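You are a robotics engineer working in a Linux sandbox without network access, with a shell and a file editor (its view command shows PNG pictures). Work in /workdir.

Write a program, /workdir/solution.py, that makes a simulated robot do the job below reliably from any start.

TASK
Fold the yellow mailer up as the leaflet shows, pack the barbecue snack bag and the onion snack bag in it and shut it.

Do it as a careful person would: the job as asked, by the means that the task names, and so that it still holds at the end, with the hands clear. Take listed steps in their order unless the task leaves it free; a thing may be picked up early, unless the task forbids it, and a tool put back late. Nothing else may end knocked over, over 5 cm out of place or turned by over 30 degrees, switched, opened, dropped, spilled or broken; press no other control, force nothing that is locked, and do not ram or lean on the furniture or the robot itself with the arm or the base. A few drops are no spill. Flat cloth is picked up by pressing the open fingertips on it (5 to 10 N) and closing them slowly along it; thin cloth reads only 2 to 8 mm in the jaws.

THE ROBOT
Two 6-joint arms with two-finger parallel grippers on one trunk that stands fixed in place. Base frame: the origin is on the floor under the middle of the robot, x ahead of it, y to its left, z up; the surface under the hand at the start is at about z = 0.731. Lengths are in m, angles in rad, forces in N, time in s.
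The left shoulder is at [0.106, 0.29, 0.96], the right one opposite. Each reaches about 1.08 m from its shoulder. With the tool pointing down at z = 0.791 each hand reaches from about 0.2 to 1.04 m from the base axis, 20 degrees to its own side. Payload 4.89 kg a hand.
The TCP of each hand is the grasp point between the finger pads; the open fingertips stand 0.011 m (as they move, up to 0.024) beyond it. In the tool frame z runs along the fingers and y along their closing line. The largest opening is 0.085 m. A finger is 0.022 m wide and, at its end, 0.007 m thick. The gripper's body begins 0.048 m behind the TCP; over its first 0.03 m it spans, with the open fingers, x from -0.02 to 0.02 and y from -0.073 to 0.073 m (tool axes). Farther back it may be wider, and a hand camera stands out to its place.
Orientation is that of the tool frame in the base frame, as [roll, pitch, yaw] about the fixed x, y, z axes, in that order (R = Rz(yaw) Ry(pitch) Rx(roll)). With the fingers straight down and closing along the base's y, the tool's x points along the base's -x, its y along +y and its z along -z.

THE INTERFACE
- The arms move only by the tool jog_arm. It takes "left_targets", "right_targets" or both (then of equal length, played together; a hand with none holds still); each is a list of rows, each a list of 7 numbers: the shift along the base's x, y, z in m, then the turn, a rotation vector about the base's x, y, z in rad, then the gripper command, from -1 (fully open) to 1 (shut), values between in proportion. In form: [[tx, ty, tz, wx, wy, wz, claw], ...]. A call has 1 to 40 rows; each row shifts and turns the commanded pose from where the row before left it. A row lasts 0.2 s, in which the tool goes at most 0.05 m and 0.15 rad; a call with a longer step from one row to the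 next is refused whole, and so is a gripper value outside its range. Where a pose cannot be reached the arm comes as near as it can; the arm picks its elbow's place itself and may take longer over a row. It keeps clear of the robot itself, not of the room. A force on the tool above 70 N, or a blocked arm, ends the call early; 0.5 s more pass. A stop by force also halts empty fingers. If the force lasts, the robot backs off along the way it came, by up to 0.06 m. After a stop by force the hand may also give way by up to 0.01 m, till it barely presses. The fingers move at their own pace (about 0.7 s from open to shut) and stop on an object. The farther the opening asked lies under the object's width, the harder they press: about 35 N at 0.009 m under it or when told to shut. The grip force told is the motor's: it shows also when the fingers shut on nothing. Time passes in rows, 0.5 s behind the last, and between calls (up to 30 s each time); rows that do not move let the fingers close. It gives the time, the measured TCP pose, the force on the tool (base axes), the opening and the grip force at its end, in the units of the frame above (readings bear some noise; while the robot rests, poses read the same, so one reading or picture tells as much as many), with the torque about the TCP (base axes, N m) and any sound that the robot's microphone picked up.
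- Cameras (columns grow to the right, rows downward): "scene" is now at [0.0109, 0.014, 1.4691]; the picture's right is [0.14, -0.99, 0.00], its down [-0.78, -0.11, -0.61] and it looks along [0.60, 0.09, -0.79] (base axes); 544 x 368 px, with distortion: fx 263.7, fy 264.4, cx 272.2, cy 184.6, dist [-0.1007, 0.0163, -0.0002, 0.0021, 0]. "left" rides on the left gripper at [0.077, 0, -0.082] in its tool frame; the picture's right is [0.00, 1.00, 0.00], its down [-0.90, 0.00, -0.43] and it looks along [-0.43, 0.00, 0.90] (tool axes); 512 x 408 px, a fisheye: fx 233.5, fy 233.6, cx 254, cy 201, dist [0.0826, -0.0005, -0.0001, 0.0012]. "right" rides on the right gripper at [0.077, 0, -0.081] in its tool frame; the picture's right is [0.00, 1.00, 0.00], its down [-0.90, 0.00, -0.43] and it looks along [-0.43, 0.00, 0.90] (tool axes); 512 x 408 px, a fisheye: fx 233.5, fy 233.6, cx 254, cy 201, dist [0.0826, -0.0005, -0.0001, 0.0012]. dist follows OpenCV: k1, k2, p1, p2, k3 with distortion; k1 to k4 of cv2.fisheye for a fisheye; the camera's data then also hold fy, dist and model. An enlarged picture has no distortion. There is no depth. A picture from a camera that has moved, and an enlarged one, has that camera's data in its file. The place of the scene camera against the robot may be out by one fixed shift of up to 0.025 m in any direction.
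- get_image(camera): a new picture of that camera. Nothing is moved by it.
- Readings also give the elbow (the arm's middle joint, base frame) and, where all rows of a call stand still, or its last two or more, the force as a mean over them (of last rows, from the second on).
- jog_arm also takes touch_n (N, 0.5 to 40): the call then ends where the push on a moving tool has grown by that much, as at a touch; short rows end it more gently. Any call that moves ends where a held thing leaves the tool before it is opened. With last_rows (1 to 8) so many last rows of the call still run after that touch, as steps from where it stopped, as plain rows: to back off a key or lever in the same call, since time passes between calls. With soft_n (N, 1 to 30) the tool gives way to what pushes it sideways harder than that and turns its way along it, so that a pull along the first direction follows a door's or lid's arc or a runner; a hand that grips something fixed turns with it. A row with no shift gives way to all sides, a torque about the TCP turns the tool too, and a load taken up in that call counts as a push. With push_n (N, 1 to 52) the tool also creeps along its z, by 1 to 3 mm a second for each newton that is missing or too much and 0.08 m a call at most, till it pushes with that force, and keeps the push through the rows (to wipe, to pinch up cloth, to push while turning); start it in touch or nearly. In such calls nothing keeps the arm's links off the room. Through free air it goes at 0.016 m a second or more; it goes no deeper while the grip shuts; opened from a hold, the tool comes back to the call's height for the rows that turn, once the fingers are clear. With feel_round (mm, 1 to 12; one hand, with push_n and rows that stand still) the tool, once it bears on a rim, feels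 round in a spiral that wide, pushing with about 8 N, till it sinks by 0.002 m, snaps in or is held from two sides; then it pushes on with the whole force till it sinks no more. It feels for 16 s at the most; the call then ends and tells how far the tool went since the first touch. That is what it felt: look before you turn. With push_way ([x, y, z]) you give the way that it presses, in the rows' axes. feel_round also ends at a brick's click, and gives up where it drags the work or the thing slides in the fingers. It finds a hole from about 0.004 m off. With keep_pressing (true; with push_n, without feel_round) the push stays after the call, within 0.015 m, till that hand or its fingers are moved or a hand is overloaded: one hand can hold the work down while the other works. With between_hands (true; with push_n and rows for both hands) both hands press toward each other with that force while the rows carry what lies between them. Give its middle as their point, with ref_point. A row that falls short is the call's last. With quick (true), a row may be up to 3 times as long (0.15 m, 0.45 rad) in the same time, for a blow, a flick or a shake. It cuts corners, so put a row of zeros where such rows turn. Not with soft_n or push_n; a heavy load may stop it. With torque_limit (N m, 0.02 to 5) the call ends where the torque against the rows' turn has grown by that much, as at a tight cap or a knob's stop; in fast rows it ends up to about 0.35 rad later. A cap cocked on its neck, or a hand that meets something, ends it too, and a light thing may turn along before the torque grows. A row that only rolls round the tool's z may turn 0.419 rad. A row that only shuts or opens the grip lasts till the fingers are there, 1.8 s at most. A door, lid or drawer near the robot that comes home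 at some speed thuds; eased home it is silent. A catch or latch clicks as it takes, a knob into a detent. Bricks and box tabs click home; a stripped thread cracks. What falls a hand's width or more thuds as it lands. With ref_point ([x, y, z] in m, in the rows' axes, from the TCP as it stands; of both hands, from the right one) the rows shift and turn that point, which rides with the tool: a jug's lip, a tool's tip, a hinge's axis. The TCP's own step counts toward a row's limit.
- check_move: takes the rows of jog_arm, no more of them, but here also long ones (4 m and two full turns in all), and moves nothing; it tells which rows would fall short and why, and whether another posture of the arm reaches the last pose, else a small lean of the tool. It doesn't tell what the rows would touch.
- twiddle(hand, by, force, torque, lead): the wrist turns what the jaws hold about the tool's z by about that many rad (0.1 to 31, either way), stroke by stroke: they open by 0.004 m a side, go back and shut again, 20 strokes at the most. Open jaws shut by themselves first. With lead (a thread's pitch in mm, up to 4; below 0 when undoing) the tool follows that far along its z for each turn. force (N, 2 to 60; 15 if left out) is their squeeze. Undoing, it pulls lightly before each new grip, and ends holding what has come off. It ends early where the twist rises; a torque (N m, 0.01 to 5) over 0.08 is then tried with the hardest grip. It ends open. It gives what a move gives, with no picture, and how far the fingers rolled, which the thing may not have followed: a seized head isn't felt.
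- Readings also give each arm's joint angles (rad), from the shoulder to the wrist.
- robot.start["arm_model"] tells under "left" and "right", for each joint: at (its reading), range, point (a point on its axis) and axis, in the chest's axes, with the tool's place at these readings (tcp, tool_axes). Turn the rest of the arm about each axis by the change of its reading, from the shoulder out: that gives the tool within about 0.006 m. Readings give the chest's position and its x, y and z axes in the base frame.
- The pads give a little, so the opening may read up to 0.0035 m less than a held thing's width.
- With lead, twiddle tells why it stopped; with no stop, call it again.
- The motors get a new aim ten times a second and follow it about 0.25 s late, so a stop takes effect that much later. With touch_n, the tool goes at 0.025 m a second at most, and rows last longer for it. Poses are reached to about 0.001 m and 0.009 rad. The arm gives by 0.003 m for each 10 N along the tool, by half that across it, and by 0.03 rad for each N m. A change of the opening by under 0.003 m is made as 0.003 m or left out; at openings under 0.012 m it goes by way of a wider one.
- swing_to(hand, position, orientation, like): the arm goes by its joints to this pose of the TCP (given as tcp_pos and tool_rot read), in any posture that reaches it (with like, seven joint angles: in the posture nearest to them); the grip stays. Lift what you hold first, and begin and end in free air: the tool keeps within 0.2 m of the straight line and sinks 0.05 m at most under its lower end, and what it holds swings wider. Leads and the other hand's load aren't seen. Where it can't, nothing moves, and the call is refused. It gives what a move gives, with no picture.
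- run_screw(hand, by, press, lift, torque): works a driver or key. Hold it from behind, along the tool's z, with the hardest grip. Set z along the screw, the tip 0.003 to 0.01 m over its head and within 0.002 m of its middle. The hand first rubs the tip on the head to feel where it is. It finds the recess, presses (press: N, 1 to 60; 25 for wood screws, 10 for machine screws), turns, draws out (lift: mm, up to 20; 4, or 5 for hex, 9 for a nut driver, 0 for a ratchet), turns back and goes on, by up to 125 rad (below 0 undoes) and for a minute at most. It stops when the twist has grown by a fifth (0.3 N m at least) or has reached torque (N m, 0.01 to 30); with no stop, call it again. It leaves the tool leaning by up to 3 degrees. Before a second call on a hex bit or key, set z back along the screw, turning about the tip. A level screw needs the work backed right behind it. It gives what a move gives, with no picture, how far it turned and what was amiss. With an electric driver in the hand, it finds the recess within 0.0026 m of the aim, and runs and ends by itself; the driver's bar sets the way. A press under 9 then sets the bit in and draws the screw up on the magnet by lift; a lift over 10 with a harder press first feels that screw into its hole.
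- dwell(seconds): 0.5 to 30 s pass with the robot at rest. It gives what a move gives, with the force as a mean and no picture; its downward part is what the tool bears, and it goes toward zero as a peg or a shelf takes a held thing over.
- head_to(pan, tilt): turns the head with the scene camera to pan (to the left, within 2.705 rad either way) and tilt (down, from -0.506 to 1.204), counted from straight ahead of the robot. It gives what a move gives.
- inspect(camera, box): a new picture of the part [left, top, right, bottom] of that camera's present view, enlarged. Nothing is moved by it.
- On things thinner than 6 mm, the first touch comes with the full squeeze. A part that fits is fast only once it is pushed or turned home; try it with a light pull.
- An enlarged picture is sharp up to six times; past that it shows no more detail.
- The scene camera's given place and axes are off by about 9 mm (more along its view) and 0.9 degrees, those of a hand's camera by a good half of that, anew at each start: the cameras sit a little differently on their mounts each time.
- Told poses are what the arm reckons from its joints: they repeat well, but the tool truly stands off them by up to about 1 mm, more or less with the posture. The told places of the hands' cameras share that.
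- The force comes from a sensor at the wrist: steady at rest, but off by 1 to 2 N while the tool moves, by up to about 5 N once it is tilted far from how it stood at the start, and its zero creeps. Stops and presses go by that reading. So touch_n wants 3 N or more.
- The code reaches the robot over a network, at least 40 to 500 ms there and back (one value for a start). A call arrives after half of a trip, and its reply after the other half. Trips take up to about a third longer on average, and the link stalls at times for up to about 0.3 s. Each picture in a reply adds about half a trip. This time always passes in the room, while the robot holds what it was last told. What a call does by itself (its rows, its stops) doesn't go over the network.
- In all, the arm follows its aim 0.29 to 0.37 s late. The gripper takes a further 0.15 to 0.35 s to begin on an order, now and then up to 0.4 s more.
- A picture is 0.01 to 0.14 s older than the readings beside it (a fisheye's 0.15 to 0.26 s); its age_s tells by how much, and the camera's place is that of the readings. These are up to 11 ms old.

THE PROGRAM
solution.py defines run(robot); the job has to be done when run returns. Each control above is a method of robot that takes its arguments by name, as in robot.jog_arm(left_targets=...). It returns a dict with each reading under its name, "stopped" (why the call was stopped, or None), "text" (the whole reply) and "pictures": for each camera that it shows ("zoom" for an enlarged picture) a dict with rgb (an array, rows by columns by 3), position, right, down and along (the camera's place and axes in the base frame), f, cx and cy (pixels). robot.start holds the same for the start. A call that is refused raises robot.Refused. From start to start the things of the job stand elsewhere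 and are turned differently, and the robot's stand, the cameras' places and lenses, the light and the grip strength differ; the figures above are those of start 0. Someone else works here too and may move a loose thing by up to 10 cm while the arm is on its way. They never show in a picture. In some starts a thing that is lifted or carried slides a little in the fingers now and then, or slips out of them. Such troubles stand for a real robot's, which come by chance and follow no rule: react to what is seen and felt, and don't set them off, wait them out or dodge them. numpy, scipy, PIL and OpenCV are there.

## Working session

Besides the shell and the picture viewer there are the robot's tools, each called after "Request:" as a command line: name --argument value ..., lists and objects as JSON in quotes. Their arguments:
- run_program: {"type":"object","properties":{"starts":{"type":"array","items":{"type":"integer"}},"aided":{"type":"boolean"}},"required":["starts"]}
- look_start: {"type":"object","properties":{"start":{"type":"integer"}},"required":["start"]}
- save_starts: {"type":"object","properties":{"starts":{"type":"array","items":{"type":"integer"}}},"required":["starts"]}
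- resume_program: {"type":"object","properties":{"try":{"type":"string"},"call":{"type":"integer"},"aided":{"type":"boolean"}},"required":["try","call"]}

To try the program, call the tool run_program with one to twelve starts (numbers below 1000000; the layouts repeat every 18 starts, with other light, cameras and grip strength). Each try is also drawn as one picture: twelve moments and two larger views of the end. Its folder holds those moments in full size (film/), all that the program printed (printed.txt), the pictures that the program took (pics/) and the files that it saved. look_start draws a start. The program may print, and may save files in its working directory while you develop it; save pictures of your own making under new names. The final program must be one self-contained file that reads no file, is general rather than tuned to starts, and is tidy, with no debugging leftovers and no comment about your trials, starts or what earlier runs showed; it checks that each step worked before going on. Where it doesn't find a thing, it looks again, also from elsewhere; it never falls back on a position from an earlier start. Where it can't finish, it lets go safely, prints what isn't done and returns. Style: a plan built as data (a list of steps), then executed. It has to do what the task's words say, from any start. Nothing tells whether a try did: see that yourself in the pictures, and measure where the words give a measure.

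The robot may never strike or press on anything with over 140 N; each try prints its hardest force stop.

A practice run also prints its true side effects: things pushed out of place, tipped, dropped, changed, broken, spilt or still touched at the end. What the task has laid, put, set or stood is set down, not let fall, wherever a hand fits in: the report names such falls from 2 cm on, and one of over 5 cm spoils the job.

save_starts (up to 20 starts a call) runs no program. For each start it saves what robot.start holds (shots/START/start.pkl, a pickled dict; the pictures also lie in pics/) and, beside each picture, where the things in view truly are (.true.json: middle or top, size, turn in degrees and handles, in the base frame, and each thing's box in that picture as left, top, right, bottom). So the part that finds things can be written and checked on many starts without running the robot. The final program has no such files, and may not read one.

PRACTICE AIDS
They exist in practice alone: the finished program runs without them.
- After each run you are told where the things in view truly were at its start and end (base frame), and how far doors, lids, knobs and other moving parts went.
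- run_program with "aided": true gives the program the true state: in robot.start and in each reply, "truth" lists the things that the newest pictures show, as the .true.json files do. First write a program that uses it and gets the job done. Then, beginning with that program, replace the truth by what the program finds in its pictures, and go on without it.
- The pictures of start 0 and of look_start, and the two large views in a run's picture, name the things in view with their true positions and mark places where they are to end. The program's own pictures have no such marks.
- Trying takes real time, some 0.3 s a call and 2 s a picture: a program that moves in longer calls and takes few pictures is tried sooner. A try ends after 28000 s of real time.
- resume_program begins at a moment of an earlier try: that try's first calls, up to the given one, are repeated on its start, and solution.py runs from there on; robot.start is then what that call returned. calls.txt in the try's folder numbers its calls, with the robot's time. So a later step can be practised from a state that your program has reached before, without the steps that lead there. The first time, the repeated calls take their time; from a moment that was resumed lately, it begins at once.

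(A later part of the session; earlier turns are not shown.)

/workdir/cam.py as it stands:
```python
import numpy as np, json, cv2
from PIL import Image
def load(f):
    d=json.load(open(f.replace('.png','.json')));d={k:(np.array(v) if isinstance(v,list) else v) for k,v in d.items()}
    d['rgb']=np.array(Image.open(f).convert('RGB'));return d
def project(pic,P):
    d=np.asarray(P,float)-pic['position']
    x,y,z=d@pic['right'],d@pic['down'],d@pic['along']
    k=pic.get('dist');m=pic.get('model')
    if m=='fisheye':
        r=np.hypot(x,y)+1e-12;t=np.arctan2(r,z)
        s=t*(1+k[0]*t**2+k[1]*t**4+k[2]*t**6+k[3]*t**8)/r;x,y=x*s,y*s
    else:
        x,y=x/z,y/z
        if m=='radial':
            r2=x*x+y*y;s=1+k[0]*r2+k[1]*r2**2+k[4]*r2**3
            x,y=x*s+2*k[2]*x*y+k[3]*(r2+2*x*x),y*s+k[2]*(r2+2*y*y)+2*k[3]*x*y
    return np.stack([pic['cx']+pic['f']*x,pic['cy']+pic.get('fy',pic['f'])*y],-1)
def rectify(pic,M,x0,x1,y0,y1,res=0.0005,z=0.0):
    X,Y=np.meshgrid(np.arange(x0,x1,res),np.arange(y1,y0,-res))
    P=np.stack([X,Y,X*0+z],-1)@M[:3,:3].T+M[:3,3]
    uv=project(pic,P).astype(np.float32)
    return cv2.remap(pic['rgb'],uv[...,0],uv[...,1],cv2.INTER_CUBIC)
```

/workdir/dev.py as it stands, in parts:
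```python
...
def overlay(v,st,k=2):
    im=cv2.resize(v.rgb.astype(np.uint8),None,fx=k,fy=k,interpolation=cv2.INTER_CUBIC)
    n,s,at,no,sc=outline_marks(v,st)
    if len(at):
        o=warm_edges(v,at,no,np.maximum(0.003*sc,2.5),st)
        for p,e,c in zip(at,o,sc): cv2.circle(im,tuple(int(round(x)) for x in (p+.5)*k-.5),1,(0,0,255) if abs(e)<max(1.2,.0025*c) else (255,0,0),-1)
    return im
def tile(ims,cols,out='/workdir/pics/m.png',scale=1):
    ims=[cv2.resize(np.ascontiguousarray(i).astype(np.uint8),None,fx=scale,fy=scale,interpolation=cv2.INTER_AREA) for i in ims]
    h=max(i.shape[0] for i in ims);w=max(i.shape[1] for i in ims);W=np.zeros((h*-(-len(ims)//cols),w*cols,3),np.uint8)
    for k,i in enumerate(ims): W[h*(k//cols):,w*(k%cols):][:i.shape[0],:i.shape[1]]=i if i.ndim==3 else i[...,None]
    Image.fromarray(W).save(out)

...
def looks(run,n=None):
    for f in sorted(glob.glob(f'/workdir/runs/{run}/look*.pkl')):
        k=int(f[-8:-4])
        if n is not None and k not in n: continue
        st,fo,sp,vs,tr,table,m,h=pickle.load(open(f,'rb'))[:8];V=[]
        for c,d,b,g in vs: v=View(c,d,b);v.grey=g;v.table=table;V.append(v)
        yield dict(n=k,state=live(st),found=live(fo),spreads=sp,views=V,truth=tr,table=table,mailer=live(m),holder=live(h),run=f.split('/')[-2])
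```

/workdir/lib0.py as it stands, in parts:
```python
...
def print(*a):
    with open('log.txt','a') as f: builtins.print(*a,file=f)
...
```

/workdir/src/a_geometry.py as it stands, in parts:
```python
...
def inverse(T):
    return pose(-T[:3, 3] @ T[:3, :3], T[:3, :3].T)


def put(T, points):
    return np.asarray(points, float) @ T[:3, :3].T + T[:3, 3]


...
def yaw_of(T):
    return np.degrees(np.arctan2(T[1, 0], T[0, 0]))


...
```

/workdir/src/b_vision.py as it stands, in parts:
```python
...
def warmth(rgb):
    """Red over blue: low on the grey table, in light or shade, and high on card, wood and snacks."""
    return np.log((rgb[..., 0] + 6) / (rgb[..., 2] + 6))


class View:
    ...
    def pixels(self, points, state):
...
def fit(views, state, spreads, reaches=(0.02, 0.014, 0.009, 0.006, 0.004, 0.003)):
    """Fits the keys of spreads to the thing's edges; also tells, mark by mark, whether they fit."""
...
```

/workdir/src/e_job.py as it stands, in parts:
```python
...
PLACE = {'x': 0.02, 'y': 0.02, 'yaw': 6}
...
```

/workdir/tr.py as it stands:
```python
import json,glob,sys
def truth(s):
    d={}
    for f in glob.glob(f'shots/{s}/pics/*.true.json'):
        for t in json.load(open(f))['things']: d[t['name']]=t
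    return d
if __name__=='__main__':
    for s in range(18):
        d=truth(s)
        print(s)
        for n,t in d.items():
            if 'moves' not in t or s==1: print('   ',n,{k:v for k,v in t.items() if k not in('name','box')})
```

```bash
cd /workdir && sed -n 1,300p src/e_job.py
```

```text
# ---------------------------------------------------------------- the job

PLACE = {'x': 0.02, 'y': 0.02, 'yaw': 6}
# From these distances behind the table's edge on, the arms keep above these heights.
LEDGES = ((0, 0), (0.37, 0.15), (0.47, 0.3))


def strayed(before, after):
    """How far a thing's outer parts have moved."""
    shift, turn = difference(place_of(before), place_of(after))
    return np.linalg.norm(shift) + 0.12 * np.linalg.norm(turn)


def merit(fits):
    return fits.sum() - 0.5 * len(fits)


def well_seen(fits, share=0.6):
    return len(fits) >= 30 and fits.mean() >= share


class Job:
    """What is known of the table and the things on it, and the moves and looks that rest on that."""

    def __init__(self, robot):
        self.arms = Arms(robot)
        self.wide = self.table = self.mailer = self.holder = None
        self.greys = {camera: [] for camera in ('scene', *HANDS)}
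        self.pockets, self.filling = {}, 0.0
        self.put_down = self.lost_at = None

    def view(self, camera, state, points=None):
        """A new picture; of the scene camera, one enlarged to the points."""
        box = None
        if camera == 'scene' and points is not None:
            at, size = self.wide.pixels(points, state), np.array(self.wide.rgb.shape[1::-1])
            box = [*np.clip(at.min(0) - 14, 0, size - 40), *np.clip(at.max(0) + 14, 40, size)]
        view = self.arms.view(camera, box, self.table)
        if camera == 'scene' and box is None:
            self.wide = view
        if self.table is not None:
            self.greys[camera].extend(view.table_warmth(state))
        if self.greys[camera]:
            view.grey = np.percentile(self.greys[camera], 35)
        return view

    def views(self, state, hands=()):
        points = np.vstack([put(T, outline) for _, T, outline in shown_faces(state, np.zeros(3))])
        if hands:
            self.arms.call('dwell', seconds=0.5)
        return [self.view(camera, state, points) for camera in ('scene', *hands)]

    def locate(self, guesses, spreads, hands=(), others=(), share=0.6):
        """A thing's state from new pictures (None if they don't show it), and those pictures."""
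        for span, turns in ((0, ()), (0.2, range(-60, 61, 4))):
            if span:
                wide = self.view('scene', guesses[0])
                guesses = [search(wide, guess, span, guess['yaw'] + np.array(turns), others, self.on_table)[0] for guess in guesses]
            views = self.views(guesses[0], hands)
            nearby = (search(views[0], guess, 0.06, guess['yaw'] + np.arange(-8, 9, 4), others)[0] for guess in guesses)
            found, fits = None, np.zeros(0)
            for guess in chain(guesses, nearby):
                other, other_fits = fit(views, guess, spreads)
                if found is None or merit(other_fits) > merit(fits) + 0.05 * len(fits):
                    found, fits = other, other_fits
                if well_seen(fits, 0.85):
                    break
            if well_seen(fits, share):
                return found, views
        return None, views

    def look(self, hands=(), guesses=({},)):
        """Finds the mailer anew, with the angles of its standing walls; guesses are angles that it may have now."""
        seen = ('front', 'back') if hands == HANDS else ('back',)
        walls = {wall: 8 if wall in guesses[0] else 3 for wall in seen if wall in {**self.mailer, **guesses[0]}}
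        found, views = self.locate([{**self.mailer, **guess} for guess in guesses], {**PLACE, **walls}, hands)
        if found is None:
            raise Trouble('the mailer is not to be seen in the shape it should have')
        self.mailer = found
        return views

    def measure(self, goal):
        """Measures the creases of the goal, and tells whether each lies within its range."""
        views = self.look(HANDS, [{name: part * np.mean(span) for name, span in goal.items()} for part in (1, 0, 0.3, 0.6)])
        for name in goal:
            self.mailer[name] = crease_angle(views, self.mailer, name)
        return all(low <= self.mailer[name] <= high for name, (low, high) in goal.items())

    def on_table(self, points):
        return abs(put(inverse(self.table), points)[..., 1] - 0.19) < 0.18

    def spot(self, views, thing, places, others):
        """Where a thing, turned any way, shows best round these places."""
        return max((search(view, {**self.mailer, **thing, 'x': x, 'y': y}, 0.19, range(0, 180, 10), others, self.on_table)
                    for view in views for x, y, _ in places), key=itemgetter(1))[0]

    def look_for_holder(self, hands=(), guesses=({},)):
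        if self.holder is None:
            thing = {'shape': holder_shape, 'contrast': 0.35, 'filled': (-1, 1)}
            places = put(self.table, [(x, 0.19, 0) for x in (-0.35, 0, 0.35, 0.7)])
            self.holder = self.spot([self.view('scene', self.mailer)], thing, places, [self.mailer])
        spreads = {**PLACE, **{('lean', s): 6 for s in SIDE}}
        found, views = self.locate([{**self.holder, **guess} for guess in guesses], spreads, hands, [self.mailer], 0.45)
        if found is None:
            raise Trouble('the holder with the bags is not to be seen')
        self.holder = found
        return views

    def room(self, hand, poses):
        """How far the arm keeps from the end of its reach, the robot, the holder, the table and the things at its back."""
        balls = body_balls(hand, poses)
        arm = balls[:, 12:27]
        _, y, z = np.moveaxis(put(inverse(self.table), arm[..., :3]), -1, 0)
        ledges = [np.hypot(np.maximum(depth - y, 0), np.maximum(z - height, 0)) for depth, height in LEDGES]
        size = [PLATE[0] / 2, PLATE[1] / 2, PLATE[2] + BAG[2] if self.holder['filled'] else POCKET[2]]
        beside = np.linalg.norm(np.maximum(abs(put(inverse(place_of(self.holder)), balls[..., :3])) - size, 0), axis=-1)
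        return min(joint_room(hand, poses).min(), trunk_room(balls), (beside - balls[..., 3]).min(), (ledges - arm[..., 3]).min())

    def way_room(self, hand, way):
        """The room along a way and over its ends, less a little for turning the wrist to get there and back."""
        rolls = arm_posture(hand, np.array([self.arms.aim[hand], way[0], way[-1]]))[0][:, 5]
        return min(0.05, self.room(hand, np.array([*way, *raised(way[[0, -1]], 0.15)]))) - 0.002 * abs(rolls - rolls[0]).sum()

    def card_room(self, places):
        """How far the mailer keeps from the holder at these places."""
        rings = [put(T, np.linspace(outline, np.roll(outline, -1, 0), 5)).reshape(-1, 3)
                 for _, T, outline in shown_faces({**self.mailer, 'x': 0, 'y': 0, 'z': 0, 'yaw': 0}, np.zeros(3))]
        points = np.vstack([put(inverse(place_of(self.holder)) @ M, np.vstack(rings)) for M in places])
        return (abs(points[:, :2]) - np.array(PLATE[:2]) / 2).max(1).min()

    def go(self, motion, frame=np.eye(4), **options):
        """Makes one move and checks what it should lead to. Tells whether a touch ended it."""
        arms = self.arms
        track = arms.track(motion, frame)
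        for hand, rows in track.items():
            if joint_room(hand, rows[-1][0][None])[0] < -0.012:
                raise Trouble(f'the {hand} hand cannot reach there')
        before = {hand: arms.force(hand) for hand in HANDS}
        touched = arms.follow(track, **options)
        if any(np.linalg.norm(arms.force(h)) > max(32, np.linalg.norm(before[h]) + 3) for h in HANDS):
            raise Trouble('something is in the way')
        for hand in track:
            if motion.press:
                arms.press(hand, motion.press + before[hand][2])
            if motion.holds and not arms.holds(hand):
                raise Trouble(f'the {hand} hand has nothing in its grip')
        return touched

    def act(self, motion):
        """Brings the hands near, makes sure that the mailer is still there, and goes through with the motion."""
        for _ in range(4):
            before, first = self.mailer, motion(self.mailer)[0]
            self.go(first, place_of(before))
            self.look()
            if strayed(before, self.mailer) < 0.012:
                break
            self.park(list(first.paths))
        else:
            raise Trouble('the mailer does not stay put')
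        first, *rest = motion(self.mailer)
        if strayed(before, self.mailer) > 0.002:
            rest.insert(0, first._replace(paths={hand: path[-1:] for hand, path in first.paths.items()}))
        for step in rest:
            self.go(step, place_of(self.mailer))

    def hover(self, hand, T):
        """Takes the open hand to a pose for a picture, or as near as it reaches."""
        for _ in range(20):
            if joint_room(hand, T[None])[0] < 0.02:
                T = pose(0.02 * unit([0.5, 0.3 if hand == 'left' else -0.3, T[2, 3]] - T[:3, 3])) @ T
        self.go(move(hand, T, 0.085, wait=0.4))

    def park(self, hands=HANDS):
        """Takes the hands up and aside."""
        robot, middle = put(inverse(self.table), [np.zeros(3), place_of(self.mailer)[:3, 3]])[:, 0]
        paths = {}
        for s, hand in SIDE.items():
            if hand in hands:
                x = max(middle + 0.3, robot + 0.15) if s > 0 else min(middle - 0.3, robot - 0.45)
                rest, now = self.table @ pose([x, 0.08, 0.27], tool(s * 10)), self.arms.aim[hand]
                paths[hand] = [raised(now, max(0, rest[2, 3] - now[2, 3])), rest]
        self.go(Move(paths, wait=0.4))
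        self.arms.settle([hand for hand in hands if self.arms.miss(hand) > 0.003])

    def let_go(self):
        """Frees both hands from the card that they hold or press, and draws them back along their fingers."""
        arms = self.arms
        for hand in sorted(HANDS, key=arms.holds):
            if put(inverse(self.table), arms.aim[hand][:3, 3])[2] < 0.25:
                if arms.holds(hand) and not (hand == 'right' and self.put_down):
                    self.go(move(hand, width=arms.reading[hand + '_width'] + 0.03, wait=0.4))
                self.go(move(hand, backed(arms.aim[hand], 0.11), speed=0.08))
        self.park()


# ---------------------------------------------------------------- surveying

SURVEY_POSES = ((0.17, -0.08, -10), (0.04, -0.08, -140), (0.17, 0.05, -60))


def spot_blank(job):
    """Finds the flat blank and the table roughly, turning the head and clearing the view if need be."""
    arms = job.arms
    guess = {'shape': mailer_shape, 'contrast': 0.7, 'x': 0.65, 'y': 0.05, 'z': 0.731, 'yaw': 0}
    for pan in (None, 0.0, 0.5, -0.5):
        if pan is not None:
            job.go(Move({hand: [pose([0.45, -s * 0.6, 1.08], tool(0, 0, 180))] for s, hand in SIDE.items()}))
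            arms.call('head_to', pan=pan, tilt=0.85)
        view = job.view('scene', guess)
        found, score = search(view, guess, 0.55, range(-180, 180, 5))
        if score > 0.55:
            job.mailer = fit([view], found, PLACE)[0]
            job.table = find_table(view, job.mailer)
            return
    raise Trouble('the flat mailer is not to be seen')


def feel_height(job):
    """The table's height, from a touch on the middle of the blank."""
    T = finger(put(place_of(job.mailer), [0, 0.02, CARD]), tool(0, 0, 180))
    job.go(move('left', [raised(T, 0.12), raised(T, 0.035)], 0, speed=0.15))
    if not job.go(move('left', raised(T, -0.025), speed=0.015), touch_n=4):
        raise Trouble('the table is not where it seemed')
    job.go(move('left', raised(job.arms.aim['left'], -0.002), speed=0.01))
    height = put(job.arms.measured('left'), [0, 0, tip_length(0)])[2] - CARD
    job.go(move('left', raised(T, 0.05)))
    return height


def survey(job, step):
    """Finds the blank, the table and the holder, and learns from the blank how the cameras sit."""
    job.table = job.holder = None
    spot_blank(job)
    rough, views = job.mailer, []
    job.park()
    for s, hand in ((1, 'right'), (-1, 'left')):
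        for x, y, bearing in SURVEY_POSES:
            job.hover(hand, place_of({**rough, 'yaw': -90}) @ handed(pose([x, y, 0.24], tool(0, 0, bearing)), s))
            views.append(job.view(hand, rough))
        if hand == 'right':
            job.park([hand])
    state = search(views[-2], rough, 0.16, rough['yaw'] + np.arange(-30, 31, 3))[0]
    job.mailer = fit(views[-2:-1], state, {**PLACE, 'z': 0.01})[0]
    state = {**job.mailer, 'z': feel_height(job)}
    job.park()
    shift = (place_of(state) - place_of(rough))[:3, 3]
    state.update(zip(mount_keys('scene'), shift @ job.wide.told[:3, :3]))
    views += job.views(state)
    mounts = {key: spread for camera, off in (('scene', 0.02), ('left', 0.006), ('right', 0.006))
              for key, spread in zip(mount_keys(camera), [off] * 3 + [1] * 3)}
    job.mailer = fit(views, state, {**PLACE, **mounts}, (0.025, 0.02, 0.014, 0.009, 0.006, 0.004, 0.003, 0.003))[0]
    if not all(well_seen(fit([view], job.mailer, PLACE, [0.003])[1], 0.7) for view in views):
        raise Trouble('the pictures of the mailer do not agree')
    near = pose(shift) @ job.table
    view = job.view('scene', job.mailer, plane_grid(near, -0.3, 0.31, -0.06, 0.07, 0.06).reshape(-1, 3))
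    job.table = find_table(view, job.mailer, near)
    job.look_for_holder()


# ---------------------------------------------------------------- moving the mailer

def glide(A, B):
    """Mailer poses from A to B."""
    return [blend(A, B, part) for part in np.linspace(0, 1, int(abs(yaw_of(inverse(A) @ B)) / 4) + 3)]


def pushing_tip(job, hand, s, way):
    """A rating, and the hand's pose in a corner of side panel s: if it has room there, the one behind the panel."""
    travel = sum(put(inverse(A) @ B, [s * 0.145, 0, 0])[1] for A, B in zip(way, way[1:]))
    options = []
    for ahead, bearing in product((False, True), (-90, 0, 90, 180)):
        corner, R = np.array([s * 0.137, np.copysign(0.0585, travel if ahead else -travel)]), tool(0, 0, bearing)
        T = finger([*(corner + np.sign(corner) * half_finger(np.eye(3)[:2], R, 0)), 0], R)
        room = job.way_room(hand, way @ T)
        options.append((min(room, 0.015) + 0.02 * room - 0.007 * ahead, T))
    return max(options, key=itemgetter(0))


def slides(job, goal):
    """Rated ways for the blank to the goal or to a stop before it, each with the poses of the hands."""
    now = place_of(job.mailer)
    x, yaw = put(inverse(goal), now[:3, 3])[0], yaw_of(inverse(goal) @ now)
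    stops = [goal @ flat(x + aside, min(0.065, abs(yaw * part) / 900), yaw * part)
             for aside, part in product((-0.14, -0.08, -0.03, 0.05), (0.85, 0.6, 0.3, 0))]
    for stop in [goal, *stops]:
        way = np.array(glide(now, stop))
        crowding = max(0, min(0.012, job.card_room([now, goal])) - job.card_room(way))
        left_to_do = (stop is not goal) + abs(yaw_of(inverse(goal) @ stop)) / 20
        for sides in ((-1, 1), (1, -1)):
            ratings, (left, right) = zip(*(pushing_tip(job, hand, s, way) for hand, s in zip(HANDS, sides)))
            crossing = max(0, 0.08 - ((way @ (right - left))[:, :3, 3] @ job.table[:3, 0]).min())
            yield sum(ratings) - crossing - 3 * crowding - 0.008 * left_to_do, way, {'left': left, 'right': right}


def slide_blank(job, goal):
    """Pushes the flat blank toward the goal with a fingertip behind each side panel."""
    _, way, tips = max(slides(job, goal), key=itemgetter(0))

    def both(places, z, **how):
        return together(*(move(hand, places @ raised(tips[hand], z), 0, **how) for hand in HANDS))
```

```bash
cd /workdir && sed -n 300,560p src/e_job.py; cat src/f_plan.py
```

```text
        return together(*(move(hand, places @ raised(tips[hand], z), 0, **how) for hand in HANDS))

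    here = np.eye(4)
    job.act(lambda angles: [both([raised(here, 0.11), here], 0.05), both(here, 0.008, speed=0.08),
                            both(here, -0.0012, speed=0.02, wait=0.4)])
    # A fingertip that rubs on the table jams, so the tips stay just over where they felt it.
    for hand in HANDS:
        tips[hand][2, 3] = max(job.arms.measured(hand)[2, 3] - job.mailer['z'], tips[hand][2, 3] - 0.0003)
    job.go(both(place_of(job.mailer), 0.0005))
    job.go(both(way[1:], 0.0005, speed=0.05))
    job.go(both(way[-1], 0.06))
    return way[-1]


def drag_by_wall(job, goal):
    """Moves the mailer to the goal by its front wall, first away from the holder if it needs room to turn."""
    def grip(camera):
        return front_grip(job.mailer['front'], -0.03, 0, camera)

    def way(camera):
        now = place_of(job.mailer)
        least = min(0.012, job.card_room([now, goal]) - 0.001)
        for aside in np.arange(0, 0.2, 0.02):
            via = pose(-aside * job.table[:3, 0]) @ now
            places = glide(now, via) * int(aside > 0) + glide(via, goal)
            if job.card_room(places) > least:
                break
        return np.array(places) @ grip(camera)

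    camera = max((0, 180), key=lambda c: job.way_room('left', way(c)))
    job.act(lambda angles: grasp('left', grip(camera), 0.045, 0.07, [pose([0, -0.03, 0.23]) @ grip(camera)]))
    job.go(move('left', way(camera), speed=0.09))
    for step in release('left', goal @ grip(camera), 0.08):
        job.go(step)
    return goal


def shift_mailer(job, goal):
    reached = (drag_by_wall if job.mailer.get('front', 0) > 60 else slide_blank)(job, goal)
    job.mailer = {**job.mailer, 'x': reached[0, 3], 'y': reached[1, 3], 'yaw': yaw_of(reached)}
    job.park()
    job.look()


def bring(job, site, motions):
    """Brings the mailer to a place of the site that leaves the arms room for these motions."""
    angles = {'front': 87, 'back': 86, 'flap': 68}
    moves = [step for motion in motions for step in motion(angles)]
    poses = {hand: np.vstack([step.paths[hand] for step in moves if hand in step.paths]) for hand in HANDS}
    last, pairs = {}, []
    for hand, T in ((hand, T) for step in moves for hand, path in step.paths.items() for T in path):
        last[hand] = T
        pairs += [[last[h] for h in HANDS]] if len(last) == 2 else []
    pairs = np.array([pair for i, pair in enumerate(pairs) if i % 5 == 0 or np.abs(np.subtract(pair, pairs[i - 1])[:, :3, 3]).max() > 0.04])
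    poses['left'] = np.vstack([poses['left'], [backed(front_grip(90, -0.03, 0, 0), way) for way in (0, 0.15)]])

    def room(M):
        least = min(0.05, 2 * job.card_room([M]), *(job.room(hand, M @ poses[hand]) for hand in HANDS))
        return min(least, gaps(*(body_balls(hand, M @ pairs[:, i])[:, :31] for i, hand in enumerate(HANDS))).min() - 0.005)

    for _ in range(7):
        now = inverse(job.table) @ place_of(job.mailer)
        depths = site.depths(yaw_of(now))
        on_site = min(site.yaws) - 4 < yaw_of(now) < max(site.yaws) + 4 and min(depths) - 0.006 < now[1, 3] < max(depths) + 0.006
        if on_site and room(job.table @ now) > 0.02:
            return
        holder = put(inverse(job.table), place_of(job.holder)[:3, 3])[0]
        places = [flat(holder - gap, y, yaw) for gap in np.arange(site.gap, 0.55, 0.03) for yaw in site.yaws for y in site.depths(yaw)]
        goal = job.table @ max(places, key=lambda M: room(job.table @ M) - 0.01 * np.linalg.norm(M - now))
        if on_site and room(job.table @ now) > room(goal) - 0.006:
            return
        shift_mailer(job, goal)
    raise Trouble('the mailer does not come to its place')


# ---------------------------------------------------------------- packing

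def over_box(x, z, width=0.018, y=-0.007):
    return finger([x, y, z], tool(0, -3), width)


def packing_reach(angles):
    return [move('right', [over_box(x, z) for x in (-0.056, 0.056) for z in (0.05, 0.17)]), move('left', finger([-0.3, 0, 0.25], tool()))]


def name_pockets(job, view):
    """The barbecue bag is the redder of the two."""
    def redness(s):
        inside = plane_grid(pocket_pose(job.holder, s) @ pose([0, 0, 0], turned([1, 0, 0], 90)), -0.024, 0.025, 0.06, 0.095, 0.002)
        red, green, blue = np.moveaxis(np.log(view.colours(inside, job.holder) + 6), -1, 0)
        return np.mean(3 * red - 2 * green - blue)

    s = max((-1, 1), key=redness)
    job.pockets = {'barbecue': s, 'onion': -s}


def grip_gently(job, widths):
    """Closes the right hand step by step. Tells whether it has come to squeeze a little."""
    for width in widths:
        job.go(move('right', width=width, wait=0.4))
        if job.arms.reading['right_gripper_force'] > 6:
            return True
    return False


def carry(job, motion, frame=np.eye(4), **options):
    """A move with a bag in the right hand. Tells whether a touch ended it."""
    start = job.arms.aim['right'][:3, 3]
    touched = job.go(motion, frame, **options)
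    if not job.arms.holds('right'):
        job.put_down, job.lost_at = None, [start, job.arms.aim['right'][:3, 3]]
        raise Trouble('the bag has slipped out')
    return touched


def in_pocket(job, view, s):
    """Whether a bag stands up from pocket s."""
    return misfits(view, {**job.holder, 'filled': (*job.holder['filled'], s)}) < misfits(view, job.holder)


def take_from_holder(job, flavour):
    """Takes the bag by its top. Tells whether it was in its pocket."""
    def above(bearing):
        return place_of(job.holder) @ finger([0, 0, 0.18], tool(0, 0, bearing))

    for _ in range(4):
        before = job.holder
        bearing = max((0, 180), key=lambda b: -above(b)[:3, 0] @ place_of(job.mailer)[:3, 1])
        job.go(move('right', above(bearing), 0.052))
        scene, close = job.look_for_holder(['right'])
        if strayed(before, job.holder) < 0.02:
            break
    if not job.pockets:
        name_pockets(job, close)
    s = job.pockets[flavour]
    if s not in job.holder['filled']:
        if not in_pocket(job, scene, s):
            return False
        job.look_for_holder(['right'], [{'filled': (*job.holder['filled'], s)}])
    R, bag = above(bearing)[:3, :3], pocket_pose(job.holder, s)
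    top, grip = finger(put(bag, [0, 0, 0.1]), R, 0.018), finger(put(bag, [0, 0, 0.081]), R, 0.018)
    job.go(move('right', raised(top, 0.03)))
    if job.go(move('right', [top, grip], speed=0.025), touch_n=5) or not grip_gently(job, (0.021, 0.018, 0.015, 0.012)):
        raise Trouble('the fingers have not got the bag')
    job.holder = {**job.holder, 'filled': tuple(k for k in job.holder['filled'] if k != s)}
    job.put_down = lay_over
    carry(job, move('right', raised(grip, 0.12), speed=0.1))
    return True


def find_fallen_bag(job):
    """Looks for the bag round where it was lost, first from aside and then from right above."""
    thing, others = {'shape': lying_bag_shape, 'contrast': 0.25}, [job.mailer, job.holder]
    job.park(['right'])
    region = np.vstack([plane_grid(flat(x, y, 0, job.mailer['z']), -0.2, 0.21, -0.2, 0.21, 0.2)[::2, ::2].reshape(-1, 3) for x, y, _ in job.lost_at])
    bag = job.spot([job.view(camera, job.mailer, region) for camera in ('scene', 'right')], thing, job.lost_at, others)
    away = put(inverse(job.table), place_of(job.mailer)[:3, 3]) - put(inverse(job.table), place_of(bag)[:3, 3])
    if np.linalg.norm(away) < 0.22:
        shift_mailer(job, pose(job.table[:3, 0] * (np.copysign(0.24, away[0]) - away[0])) @ place_of(job.mailer))
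    job.hover('right', pose(put(place_of(bag), [0, 0, 0.19]), job.table[:3, :3] @ tool()))
    bag = job.locate([bag], {**PLACE, 'z': 0.01}, ['right'], [job.mailer, job.holder], 0.35)[0]
    if bag is None:
        raise Trouble('the fallen bag is not to be seen')
    job.lost_at = [place_of(bag)[:3, 3]]
    return place_of(bag)


def take_from_table(job):
    """Takes a fallen bag by its long edges; where the holder is in the way, rakes it clear instead."""
    bag = find_fallen_bag(job)
    grip = min((bag @ finger([0, 0, 0.003], tool(0, 0, bearing), 0.048) for bearing in (-90, 90)),
               key=lambda T: T[:3, 0] @ place_of(job.mailer)[:3, 1])
    job.go(move('right', [raised(grip, 0.16), raised(grip, 0.12)], 0.08))
    if job.go(move('right', grip, speed=0.025), touch_n=4):
        grip = raised(job.arms.aim['right'], 0.003)
        raked = pose(0.06 * unit((bag - place_of(job.holder))[:3, 3] * [1, 1, 0])) @ grip
        job.go(move('right', [grip, raked, raised(raked, 0.12)], speed=0.05))
        raise Trouble('the fingers had no room beside the bag')
    if not grip_gently(job, np.arange(0.06, 0.038, -0.003)):
        raise Trouble('the fingers have not got the bag')
    job.put_down = set_down
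    carry(job, move('right', raised(grip, 0.16), speed=0.1))


def carry_to_box(job, x):
    """Carries the bag round the standing lid to over the box."""
    for _ in range(4):
        before = job.mailer
        now = put(inverse(place_of(before)), job.arms.aim['right'][:3, 3])
        way = [over_box(max(now[0], 0.24), 0.2, y=now[1]), over_box(0.24, 0.2, y=-0.03)] if now[1] > 0 else []
        carry(job, move('right', [*way, over_box(0.1, 0.2, y=-0.03), over_box(x, 0.18, y=-0.02)]), place_of(before))
        job.look(['right'])
        if strayed(before, job.mailer) < 0.012:
            return place_of(job.mailer)
    raise Trouble('the mailer does not stay put')


def lay_over(job, s):
    """Stands the bag at end s of the box and lays it over toward the middle, between the opening fingers."""
    M = carry_to_box(job, s * 0.056)
    carry(job, move('right', over_box(s * 0.056, 0.15), speed=0.08), M)
    carry(job, move('right', over_box(s * 0.056, 0.055), speed=0.025), M, touch_n=3)
    height = put(inverse(M) @ job.arms.aim['right'], [0, 0, tip_length(0.018)])[2]
    if height > 0.115:
        raise Trouble('the bag has met the rim')
    job.put_down, job.lost_at = None, [M[:3, 3]]
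    rows, low = np.linspace((s * 0.056, height, 0.024), (s * 0.02, 0.052, 0.07), 12), 0.04 - s * 0.004
    job.go(move('right', [over_box(*row) for row in rows], rows[:, 2]), M)
    job.go(move('right', [over_box(s * 0.012, low, 0.07), over_box(-s * 0.008, low, 0.07)], speed=0.03), M)
    job.go(move('right', over_box(-s * 0.008, 0.12, 0.07, -0.015), speed=0.1), M)


def set_down(job, s):
    """Lowers a bag that is held by its edges into the box, crosswise."""
    M = carry_to_box(job, s * 0.008)
    carry(job, move('right', over_box(s * 0.008, 0.1, 0.048, 0), speed=0.08), M)
    carry(job, move('right', over_box(s * 0.008, 0.005, 0.048, 0.001), speed=0.025), M, touch_n=3)
    if put(inverse(M) @ job.arms.aim['right'], [0, 0, tip_length(0.048)])[2] > 0.045:
        raise Trouble('the bag has met the rim')
    job.put_down, job.lost_at = None, [M[:3, 3]]
    job.go(move('right', width=0.07, wait=0.4))
    job.go(move('right', over_box(0, 0.12, 0.07, -0.01), speed=0.06), M)


def box_is_fuller(job):
    """Looks into the box, and tells whether pale film covers more of its floor than before."""
    job.go(move('right', over_box(0, 0.15, 0.07, -0.03), 0.07), place_of(job.mailer))
    view = job.look(['right'])[-1]
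    floor = plane_grid(raised(place_of(job.mailer), 0.02), -0.075, 0.075, -0.05, 0.05, 0.002)
    warm = warmth(view.colours(floor, job.mailer)) - view.grey
    filling = np.mean(warm < 0.6 * np.percentile(warm, 85))
    if filling < max(0.2, job.filling + 0.07):
        return False
    job.filling = filling
    return True


def pack(job, step):
    """Packs the bag from wherever it is: in its pocket, in the hand or, after a slip, on the table."""
    if not job.put_down:
        if job.lost_at and box_is_fuller(job):
            job.lost_at = None
            return
        job.park(['right'])
        if not take_from_holder(job, step.goal):
            take_from_table(job)
            job.park(['right'])
            bring(job, step.site, step.motions)
    job.put_down(job, 1 if step.goal == 'barbecue' else -1)
    if not box_is_fuller(job):
        raise Trouble('the bag is not to be seen in the box')
    job.lost_at = None


# ---------------------------------------------------------------- the plan

# Where a step can be done: the least gap to the holder, the yaws, and for a yaw the distances from the table's edge.
Site = namedtuple('Site', 'gap yaws depths')
FRONT_OVERHANGS = Site(0.32, [0], lambda yaw: [0.095])
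FLAP_OVERHANGS = Site(0.41, [-124, -131, -138, -145], lambda yaw: [-0.042 - put(flat(0, 0, yaw), [0.04, 0.304, 0])[1]])
ON_TABLE = Site(0.27, range(-40, 25, 8), lambda yaw: [0.09, 0.13, 0.17])

# A step brings the mailer to a place of its site with room for its motions and the further ones, and does its work.
# The goal of a fold gives the range in which each of its creases has to come to rest.
Step = namedtuple('Step', 'name work site motions goal further', defaults=[None, (), None, ()])
SQUARE, STRAIGHT = (78, 102), (-40, 16)


def fold(job, step):
    for motion in step.motions:
        job.act(motion)
    if not job.measure(step.goal):
        raise Trouble('the card has not come to its angle')


def fold_and_lock(job, step):
    for motion in step.motions:
        job.act(motion)
    if job.arms.clicks < 2:
        raise Trouble('the tabs did not click home')
    job.look(HANDS, [dict.fromkeys(step.goal, 89.5)])


def ear_step(s, wall, *motions, further=()):
    ear = f'{SIDE[s]} {wall} ear'
    return Step(f'fold the {ear} in', fold, ON_TABLE, on_side(s, *motions), {ear: SQUARE}, on_side(s, *further))


def side_step(s):
    goal = {f'{SIDE[s]} {panel}': (70, 110) for panel in ('outer', 'top', 'inner')}
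    return Step(f'roll the {SIDE[s]} side wall in and lock it', fold_and_lock, ON_TABLE, on_side(s, hold_lid, roll_side), goal)


CLOSING = [hold_lid_low, fold_first_wing, fold_flap, hold_flap, fold_second_wing, pin_rim, shut_lid]

PLAN = [
    Step('find the mailer and the bags', survey),
    Step('raise the front wall', fold, FRONT_OVERHANGS, [pin_for_front, raise_front],
         {'front': SQUARE, 'left front ear': STRAIGHT, 'right front ear': STRAIGHT}),
    Step('raise the back wall', fold, FLAP_OVERHANGS, on_side(-1, pin_for_back, raise_back), {'back': (78, 94)}),
    ear_step(-1, 'front', hold_front, fold_front_ear, further=[hold_lid, fold_back_ear]),
    ear_step(-1, 'back', hold_lid, fold_back_ear),
    ear_step(1, 'front', hold_front, fold_front_ear, further=[hold_lid, fold_back_ear, hold_lid, roll_side]),
    ear_step(1, 'back', hold_lid, fold_back_ear),
    side_step(1),
    side_step(-1),
    Step('pack the barbecue snack bag', pack, ON_TABLE, [packing_reach], 'barbecue', CLOSING),
    Step('pack the onion snack bag', pack, ON_TABLE, [packing_reach], 'onion'),
    Step('fold the right wing in', fold, ON_TABLE, [hold_lid_low, fold_first_wing], {'right wing': SQUARE}),
    Step('fold the tuck flap over', fold, ON_TABLE, [hold_lid_low, fold_flap], {'flap': (55, 80)}),
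    Step('fold the left wing in', fold, ON_TABLE, [hold_flap, fold_second_wing], {'left wing': SQUARE}),
    Step('shut the lid', fold, ON_TABLE, [pin_rim, shut_lid], {'lid': (83, 97), 'flap': (78, 125)}),
]


def perform(job, step):
    if step.site:
        bring(job, step.site, [*step.motions, *step.further])
    step.work(job, step)
    job.park()


def attempt(job, step, tries=4):
    """Tells whether the step got done; after each trouble the hands let go and the mailer is looked at anew."""
    job.arms.clicks = 0
    for tried in range(tries):
        try:
            if tried and isinstance(step.goal, dict):
                job.measure(step.goal)
            perform(job, step)
            return True
        except Trouble as trouble:
            print(f'{step.name}: {trouble}')
            with suppress(Trouble):
                job.let_go()
    return False


def run(robot):
    job = Job(robot)
    for i, step in enumerate(PLAN):
        if not attempt(job, step):
            print('Not done: ' + '; '.join(left.name for left in PLAN[i:]))
            return
    print('The mailer is folded up, packed and shut.')
```

```bash
cd /workdir && cat build.py z_dev.py dev.py ed.py sum.sh; ls runs | tail -20
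```

```text
"""build.py final | dev [stop] | resume RUN STEP [stop]"""
import sys,glob,base64,pickle,zlib,os
s=''.join(open(f).read() for f in sorted(glob.glob('/workdir/src/[a-y]_*.py')))
a=sys.argv[1:]
if a[0]!='final':
    R,first,call,stop='',0,0,99
    if a[0]=='resume':
        d=glob.glob(f'/workdir/runs/{a[1]}' if '_' in a[1] else f'/workdir/runs/{int(a[1]):03d}_*')[0];first=int(a[2]);b=open(f'{d}/step{first:02d}.pkl','rb').read()
        call=pickle.loads(b)[0];R=base64.b64encode(zlib.compress(b)).decode();print(os.path.basename(d),'call',call);a=a[2:]
    if a[1:]: stop=int(a[1])
    s+=f'\nRESUME={R!r}\nFIRST={first}\nRESUME_CALL={call}\nSTOP_AT={stop}\n'+open('/workdir/z_dev.py').read()
    if os.path.exists('/workdir/z_extra.py'): s+=open('/workdir/z_extra.py').read()
open('/workdir/solution.py','w').write(s);compile(s,'s','exec')


# ================================================================ DEV
import pickle as _pk, base64 as _b64, time as _time, traceback as _tb, zlib as _zl
np.set_printoptions(precision=3,suppress=True,linewidth=250)
def LOG(*a):
    with open('log.txt','a') as f: print(*a,file=f)
_D={'n':RESUME_CALL,'truth':{},'fresh':{},'clock':0,'looks':0}
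_call0=Arms.call
def _call(self,control,**k):
    _D['n']+=1
    r=_call0(self,control,**k)
    _D['clock']=r.get('clock',_D['clock'])
    t=r.get('truth')
    if t:
        if isinstance(t,dict): t=t.get('things',[])
        f={x['name'].replace('yellow mailer ',''):x for x in t}
        for n in('yellow mailer','wooden bag holder','barbecue snack bag','onion snack bag'):
            if n in f and n in _D['truth']:
                d=np.subtract(f[n]['centre'],_D['truth'][n]['centre'])
                if np.linalg.norm(d)>0.012: LOG('     jump',_D['n'],n[:6],d,'to',f[n]['centre'],f[n]['yaw'],f[n].get('tilt'),[q.name for q in _tb.extract_stack()][-7:-3])
        _D['truth'].update(f)
        if control in('get_image','inspect'): _D['fresh'].update(f)
    if control=='jog_arm':
        _D['fresh']={}
        extra=[l[:150] for l in r['text'].split('\n') if not l.startswith(('stops so far','left_','right_','chest','head','clock','left joints','right joints')) and 'changed by as much' not in l]
        F=[round(float(np.linalg.norm(self.force(h))),1) for h in HANDS]
        if extra and not('row 3 (left' in extra[0]) or max(F)>22 or min(F)>9: LOG('     >',_D['n'],'F',F,'w',r['left_width'],r['right_width'],*extra)
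    return r
Arms.call=_call
def _short(n): return n.replace(' wall','').replace('right ','R').replace('left ','L').replace(' ear','E').replace('lid wing','wing').replace('tuck ','')
def _plain(st): return {k:(v.__name__ if k=='shape' else v) for k,v in st.items()} if st else st
def _live(st): return {k:(globals()[v] if k=='shape' else v) for k,v in st.items()} if st else st
def _vdump(v): return (v.camera,{k:(np.asarray(x,np.uint8) if k=='rgb' else x) for k,x in v.data.items()},v.balls,v.grey)
_loc0=Job.locate
def _loc(job,state,spreads,*a,**k):
    found,views=_loc0(job,state,spreads,*a,**k);state=state[0]
    kind=state['shape'].__name__[:6];t=_D['fresh'].get({'mailer':'yellow mailer','holder':'wooden bag holder'}.get(kind));st=found or state
    sh=[fit([v],st,{'x':1e-6},[0.003])[1] for v in views]
    msg='  look %d t=%.0f %s %s %s'%(_D['n'],_D['clock'],kind,'' if found else 'LOST',' '.join('%d/%d'%(x.sum(),len(x)) for x in sh))
    msg+=' moved %.1f'%(1000*strayed(state,st))
    if t:
        msg+=' err %.1f %.1f %.1f yaw %.1f'%(1000*(st['x']-t['centre'][0]),1000*(st['y']-t['centre'][1]),1000*(st['z']-t['foot_top_z'][0]),(st['yaw']-t['yaw']+90)%180-90)
    msg+=' '+' '.join('%s=%.0f'%(_short(str(n)),st.get(n,0)) for n in spreads if n not in PLACE)
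    if kind=='mailer' and len(views)>1: msg+=' | '+' '.join('%s=%.0f'%(_short(n),v['now']) for n,v in sorted(_D['fresh'].items()) if abs(v.get('now',0))>2)
    LOG(msg)
    _pk.dump((_plain(state),_plain(found),spreads,[_vdump(v) for v in views],dict(_D['fresh']),job.table,_plain(job.mailer),_plain(job.holder)),open('look%04d.pkl'%_D['n'],'wb'))
    return found,views
Job.locate=_loc
_press0=Arms.press
def _press(self,hand,force):
    f=self.force(hand)[2];z=self.aim[hand][2,3]
    try: _press0(self,hand,force)
    finally: LOG('  press %s %.1f -> %.1f of %.1f dz %.1f'%(hand,f,self.force(hand)[2],force,1000*(self.aim[hand][2,3]-z)))
Arms.press=_press
_meas0=Job.measure
def _meas(job,goal):
    r=_meas0(job,goal);T={_short(n):v.get('now') for n,v in _D['fresh'].items()}
    LOG('  measure',r,' '.join('%s=%s/%s'%(_short(n),round(job.mailer[n]),T.get(_short(n))) for n in goal));return r
Job.measure=_meas
_perform0=perform
def perform(job,step):
    i=FULL_PLAN.index(step)
    LOG('## step',i,step.name,'call',_D['n'],'t=%.0f'%_D['clock'])
    keep={k:(_plain(v) if isinstance(v,dict) and 'shape' in v else v) for k,v in vars(job).items() if k not in('arms','wide')}
    keep['greys']={c:[float(np.percentile(g,35))]*3000 if g else [] for c,g in job.greys.items()}
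    w=job.wide and _vdump(job.wide)
    if w: w[1]['rgb']=w[1]['rgb']*0
    _pk.dump((_D['n'],keep,w,job.arms.aim,job.arms.width),open('step%02d.pkl'%(i+100*_D.setdefault(i,0)),'wb'));_D[i]+=1
    if i>=STOP_AT: raise SystemExit
    try: return _perform0(job,step)
    except Trouble as e:
        LOG('TROUBLE',_D['n'],e,[f.name for f in _tb.extract_tb(e.__traceback__)][2:]);raise
_init0=Job.__init__
def _init(job,robot):
    _init0(job,robot);_D['job']=job
    if RESUME:
        n,keep,w,job.arms.aim,job.arms.width=_pk.loads(_zl.decompress(_b64.b64decode(RESUME)))
        for k,v in keep.items(): setattr(job,k,_live(v) if isinstance(v,dict) and 'shape' in v else v)
        if w: job.wide=View(*w[:3])
Job.__init__=_init
_run0=run
FULL_PLAN=list(PLAN)
def run(robot):
    del PLAN[:FIRST]
    try: _run0(robot)
    except SystemExit: pass
    except Exception as e: print('CRASH',e);LOG(_tb.format_exc()[-900:])
    job=_D['job']
    for c in('scene','left','right'): job.arms.call('get_image',camera=c)
    LOG('END t=%.0f'%_D['clock'],' '.join('%s=%.0f'%(_short(n),v['now']) for n,v in sorted(_D['truth'].items()) if abs(v.get('now',0))>2))
    T=_D['truth'];m=T.get('yellow mailer')
    if m and job.mailer:
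        M=inverse(flat(*m['centre'][:2],job.mailer['yaw'],job.mailer['z']))
        LOG('BAGS',*[(n[:3],(1000*put(M,T[n]['centre'])).round(),round((T[n]['yaw']-m['yaw']+90)%180-90),T[n].get('tilt')) for n in('barbecue snack bag','onion snack bag') if n in T])
import glob,pickle,json,time,sys
from PIL import Image
for f in sorted(glob.glob('/workdir/src/[a-y]_*.py')): exec(compile(open(f).read(),f,'exec'))
from tr import truth
np.set_printoptions(precision=4,suppress=True,linewidth=200)
def start(s): return pickle.load(open(f'/workdir/shots/{s}/start.pkl','rb'))
def ballsof(r):
    out=[]
    for h in HANDS:
        T=pose(r[h+'_tcp_pos'],Rotation.from_euler('xyz',r[h+'_tool_rot']).as_matrix());out+=[hand_balls(T[None],r[h+'_width'])[0],arm_balls(h,T[None])[0]]
    return np.vstack(out)
def overlay(v,st,k=2):
    im=cv2.resize(v.rgb.astype(np.uint8),None,fx=k,fy=k,interpolation=cv2.INTER_CUBIC)
    n,s,at,no,sc=outline_marks(v,st)
    if len(at):
        o=warm_edges(v,at,no,np.maximum(0.003*sc,2.5),st)
        for p,e,c in zip(at,o,sc): cv2.circle(im,tuple(int(round(x)) for x in (p+.5)*k-.5),1,(0,0,255) if abs(e)<max(1.2,.0025*c) else (255,0,0),-1)
    return im
def tile(ims,cols,out='/workdir/pics/m.png',scale=1):
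    ims=[cv2.resize(np.ascontiguousarray(i).astype(np.uint8),None,fx=scale,fy=scale,interpolation=cv2.INTER_AREA) for i in ims]
    h=max(i.shape[0] for i in ims);w=max(i.shape[1] for i in ims);W=np.zeros((h*-(-len(ims)//cols),w*cols,3),np.uint8)
    for k,i in enumerate(ims): W[h*(k//cols):,w*(k%cols):][:i.shape[0],:i.shape[1]]=i if i.ndim==3 else i[...,None]
    Image.fromarray(W).save(out)

from cam import load
res=pickle.load(open('/workdir/calib.pkl','rb'));Es={s:E@flat(0,0.014) for s,E in pickle.load(open('/workdir/tables.pkl','rb')).items()}
def wire(v,st,k=2):
    im=cv2.resize(v.rgb.astype(np.uint8),None,fx=k,fy=k,interpolation=cv2.INTER_CUBIC)
    for n,T,o in shown_faces(st,v.place(st)[:3,3]):
        ring=np.vstack([np.linspace(a,b,4,endpoint=False) for a,b in zip(o,np.roll(o,-1,0))])
        cv2.polylines(im,[((v.pixels(put(T,ring),st)+.5)*k-.5).round().astype(np.int32)],True,(0,0,255),1)
    return im
def live(st): return {k:(globals()[v] if k=='shape' else v) for k,v in st.items()} if st else st
def looks(run,n=None):
    for f in sorted(glob.glob(f'/workdir/runs/{run}/look*.pkl')):
        k=int(f[-8:-4])
        if n is not None and k not in n: continue
        st,fo,sp,vs,tr,table,m,h=pickle.load(open(f,'rb'))[:8];V=[]
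        for c,d,b,g in vs: v=View(c,d,b);v.grey=g;v.table=table;V.append(v)
        yield dict(n=k,state=live(st),found=live(fo),spreads=sp,views=V,truth=tr,table=table,mailer=live(m),holder=live(h),run=f.split('/')[-2])
def sub(p,a,b,new):
    s=open(p).read();i=s.index(a);j=s.index(b,i) if b else len(s);open(p,'w').write(s[:i]+new+s[j:])
def rep(p,a,b):
    s=open(p).read();assert s.count(a)==1,(a,s.count(a));open(p,'w').write(s.replace(a,b))
A,B,C,D,E,F=['src/'+n+'.py' for n in 'a_geometry b_vision c_motions d_arms e_job f_plan'.split()]
#!/bin/bash
# sum.sh RUN [width]
for d in runs/$1_*; do echo "=== $d"; grep -v -e '^## step' -e '^  look' -e '^  press' -e 'measure True' -e 'heard: click, click$' $d/log.txt | grep -v "jump.*yellow.*\(drag_by\|slide_bl\)" | grep -v "jump.*\(barbec\|onion\).*\(carry\|lay_over\|set_down\)" | grep -v "jump.*yellow.* [0-9] ..perform., .fold_and_lock" | cut -c1-${2:-220}; grep LOST $d/log.txt | cut -c1-150; done
046_start0
046_start10
046_start14
046_start17
046_start3
046_start8
047_start0
048_start0
049_start0
049_start3
050_start18
050_start21
050_start25
050_start27
050_start29
050_start30
051_start30
052_start30
053_start28
053_start39
```

```bash
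cd /workdir && cat runs/053_start28/log.txt | cut -c1-200; cat runs/053_start28/printed.txt; cat > /tmp/a.py <<'E'
exec(open('/workdir/dev.py').read())
ims=[]
for L in looks('053_start28',[34,38]):
    v=L['views'][0];st=fit([v],L['state'],PLACE)[0]
    print(L['n'],v.grey,np.median(warmth(v.rgb)),v.rgb.shape)
    ims.append(overlay(v,st,1))
tile(ims,2)
E
python3 /tmp/a.py
```

```text
## step 0 find the mailer and the bags call 0 t=0
  look 24 t=41 holder  170/212 moved 8.6 err 2.6 2.5 0.4 yaw -0.4 ('lean', -1)=-5 ('lean', 1)=-5
## step 1 raise the front wall call 25 t=44
  look 27 t=47 mailer  188/271 moved 0.1 err 1.4 -0.4 0.4 yaw -0.0 
     jump 31 yellow [-0.081  0.111  0.   ] to [0.538, 0.249, 0.73] 177.0 0 ['perform', 'bring', 'shift_mailer', 'slide_blank']
  look 34 t=61 mailer  250/314 moved 52.2 err 1.6 -0.1 0.4 yaw 0.2 
  look 38 t=66 mailer LOST 90/155 moved 0.0 err 1.6 -0.1 0.4 yaw 0.2 
TROUBLE 38 the mailer is not to be seen in the shape it should have ['bring', 'shift_mailer', 'slide_blank', 'act', 'look']
  look 45 t=76 mailer  248/312 267/288 284/294 moved 0.5 err 1.3 0.1 0.4 yaw 0.2 front=-1 | 
  measure False front=-1/0.0 LfrontE=1/0.0 RfrontE=0/0.0
## step 1 raise the front wall call 45 t=76
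  look 49 t=84 mailer LOST 90/157 moved 0.0 err 1.3 0.1 0.4 yaw 0.2 
TROUBLE 49 the mailer is not to be seen in the shape it should have ['bring', 'shift_mailer', 'slide_blank', 'act', 'look']
  look 56 t=94 mailer  249/311 269/293 284/295 moved 0.1 err 1.3 0.1 0.4 yaw 0.2 front=-1 | 
  measure False front=-1/0.0 LfrontE=1/0.0 RfrontE=1/0.0
## step 1 raise the front wall call 56 t=94
  look 60 t=104 mailer LOST 91/158 moved 0.0 err 1.3 0.1 0.4 yaw 0.2 
TROUBLE 60 the mailer is not to be seen in the shape it should have ['bring', 'shift_mailer', 'slide_blank', 'act', 'look']
  look 67 t=114 mailer  248/311 264/289 281/292 moved 0.1 err 1.3 0.1 0.4 yaw 0.2 front=-1 | 
  measure False front=-1/0.0 LfrontE=1/0.0 RfrontE=1/0.0
## step 1 raise the front wall call 67 t=114
  look 71 t=123 mailer LOST 89/157 moved 0.0 err 1.3 0.1 0.4 yaw 0.2 
TROUBLE 71 the mailer is not to be seen in the shape it should have ['bring', 'shift_mailer', 'slide_blank', 'act', 'look']
END t=132 
BAGS ('bar', array([-164.,  417.,   67.]), -54, 0) ('oni', array([-110.,  455.,   67.]), -54, 0)
raise the front wall: the mailer is not to be seen in the shape it should have
raise the front wall: the mailer is not to be seen in the shape it should have
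raise the front wall: the mailer is not to be seen in the shape it should have
raise the front wall: the mailer is not to be seen in the shape it should have
Not done: raise the front wall; raise the back wall; fold the left front ear in; fold the left back ear in; fold the right front ear in; fold the right back ear in; roll the right side wall in and lock it; roll the left side wall in and lock it; pack the barbecue snack bag; pack the onion snack bag; fold the right wing in; fold the tuck flap over; fold the left wing in; shut the lid
34 -0.044281103 0.19105524 (371, 544, 3)
38 -0.045238763 0.09097178 (371, 544, 3)
```

View /workdir/pics/m.png

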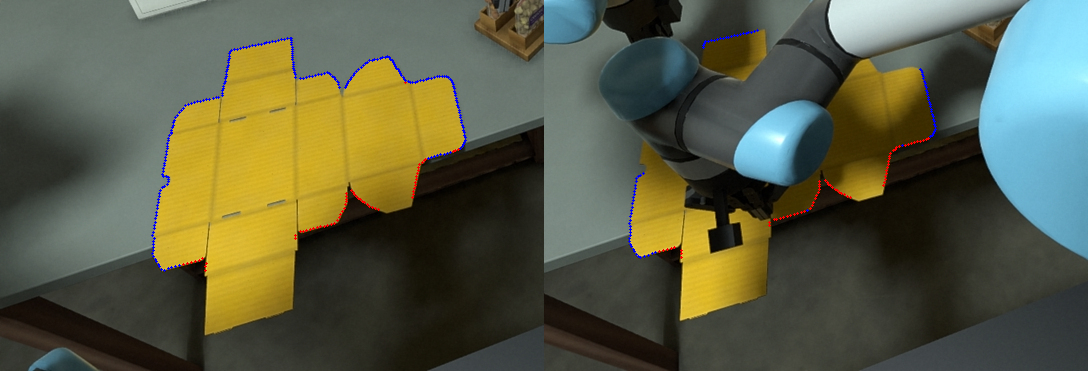

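```bash
cd /workdir && ls runs/053_start28/pics | head -30; cat > /tmp/a.py <<'E'
exec(open('/workdir/dev.py').read())
ims=[]
for L in looks('053_start28',[27,34]):
    v=L['views'][0];st=L['found']
    im=overlay(v,st,1)
    pts=put(L['table'],[(x,0,0) for x in np.linspace(-.6,.6,40)])
    cv2.polylines(im,[v.pixels(pts,st).round().astype(np.int32)],False,(0,255,0),1)
    ims.append(im)
    print(L['table'][:3,3],yaw_of(L['table']))
print(Es[10][:3,3],yaw_of(Es[10]),(inverse(Es[10])@L['table'])[:3,3])
tile(ims,2)
E
python3 /tmp/a.py
```

```text
000_left.json
000_left.png
000_right.json
000_right.png
000_scene.json
000_scene.png
001_scene.json
001_scene.png
005_right.json
005_right.png
007_right.json
007_right.png
010_right.json
010_right.png
014_left.json
014_left.png
016_left.json
016_left.png
019_left.json
019_left.png
027_zoom.json
027_zoom.png
028_zoom.json
028_zoom.png
029_scene.json
029_scene.png
030_zoom.json
030_zoom.png
034_zoom.json
034_zoom.png
[0.3978 0.125  0.7294] -88.1999999999118
[0.3978 0.125  0.7294] -88.1999999999118
[0.4531 0.1335 0.737 ] -88.4999999999115 [ 0.0071 -0.0555 -0.0076]
```

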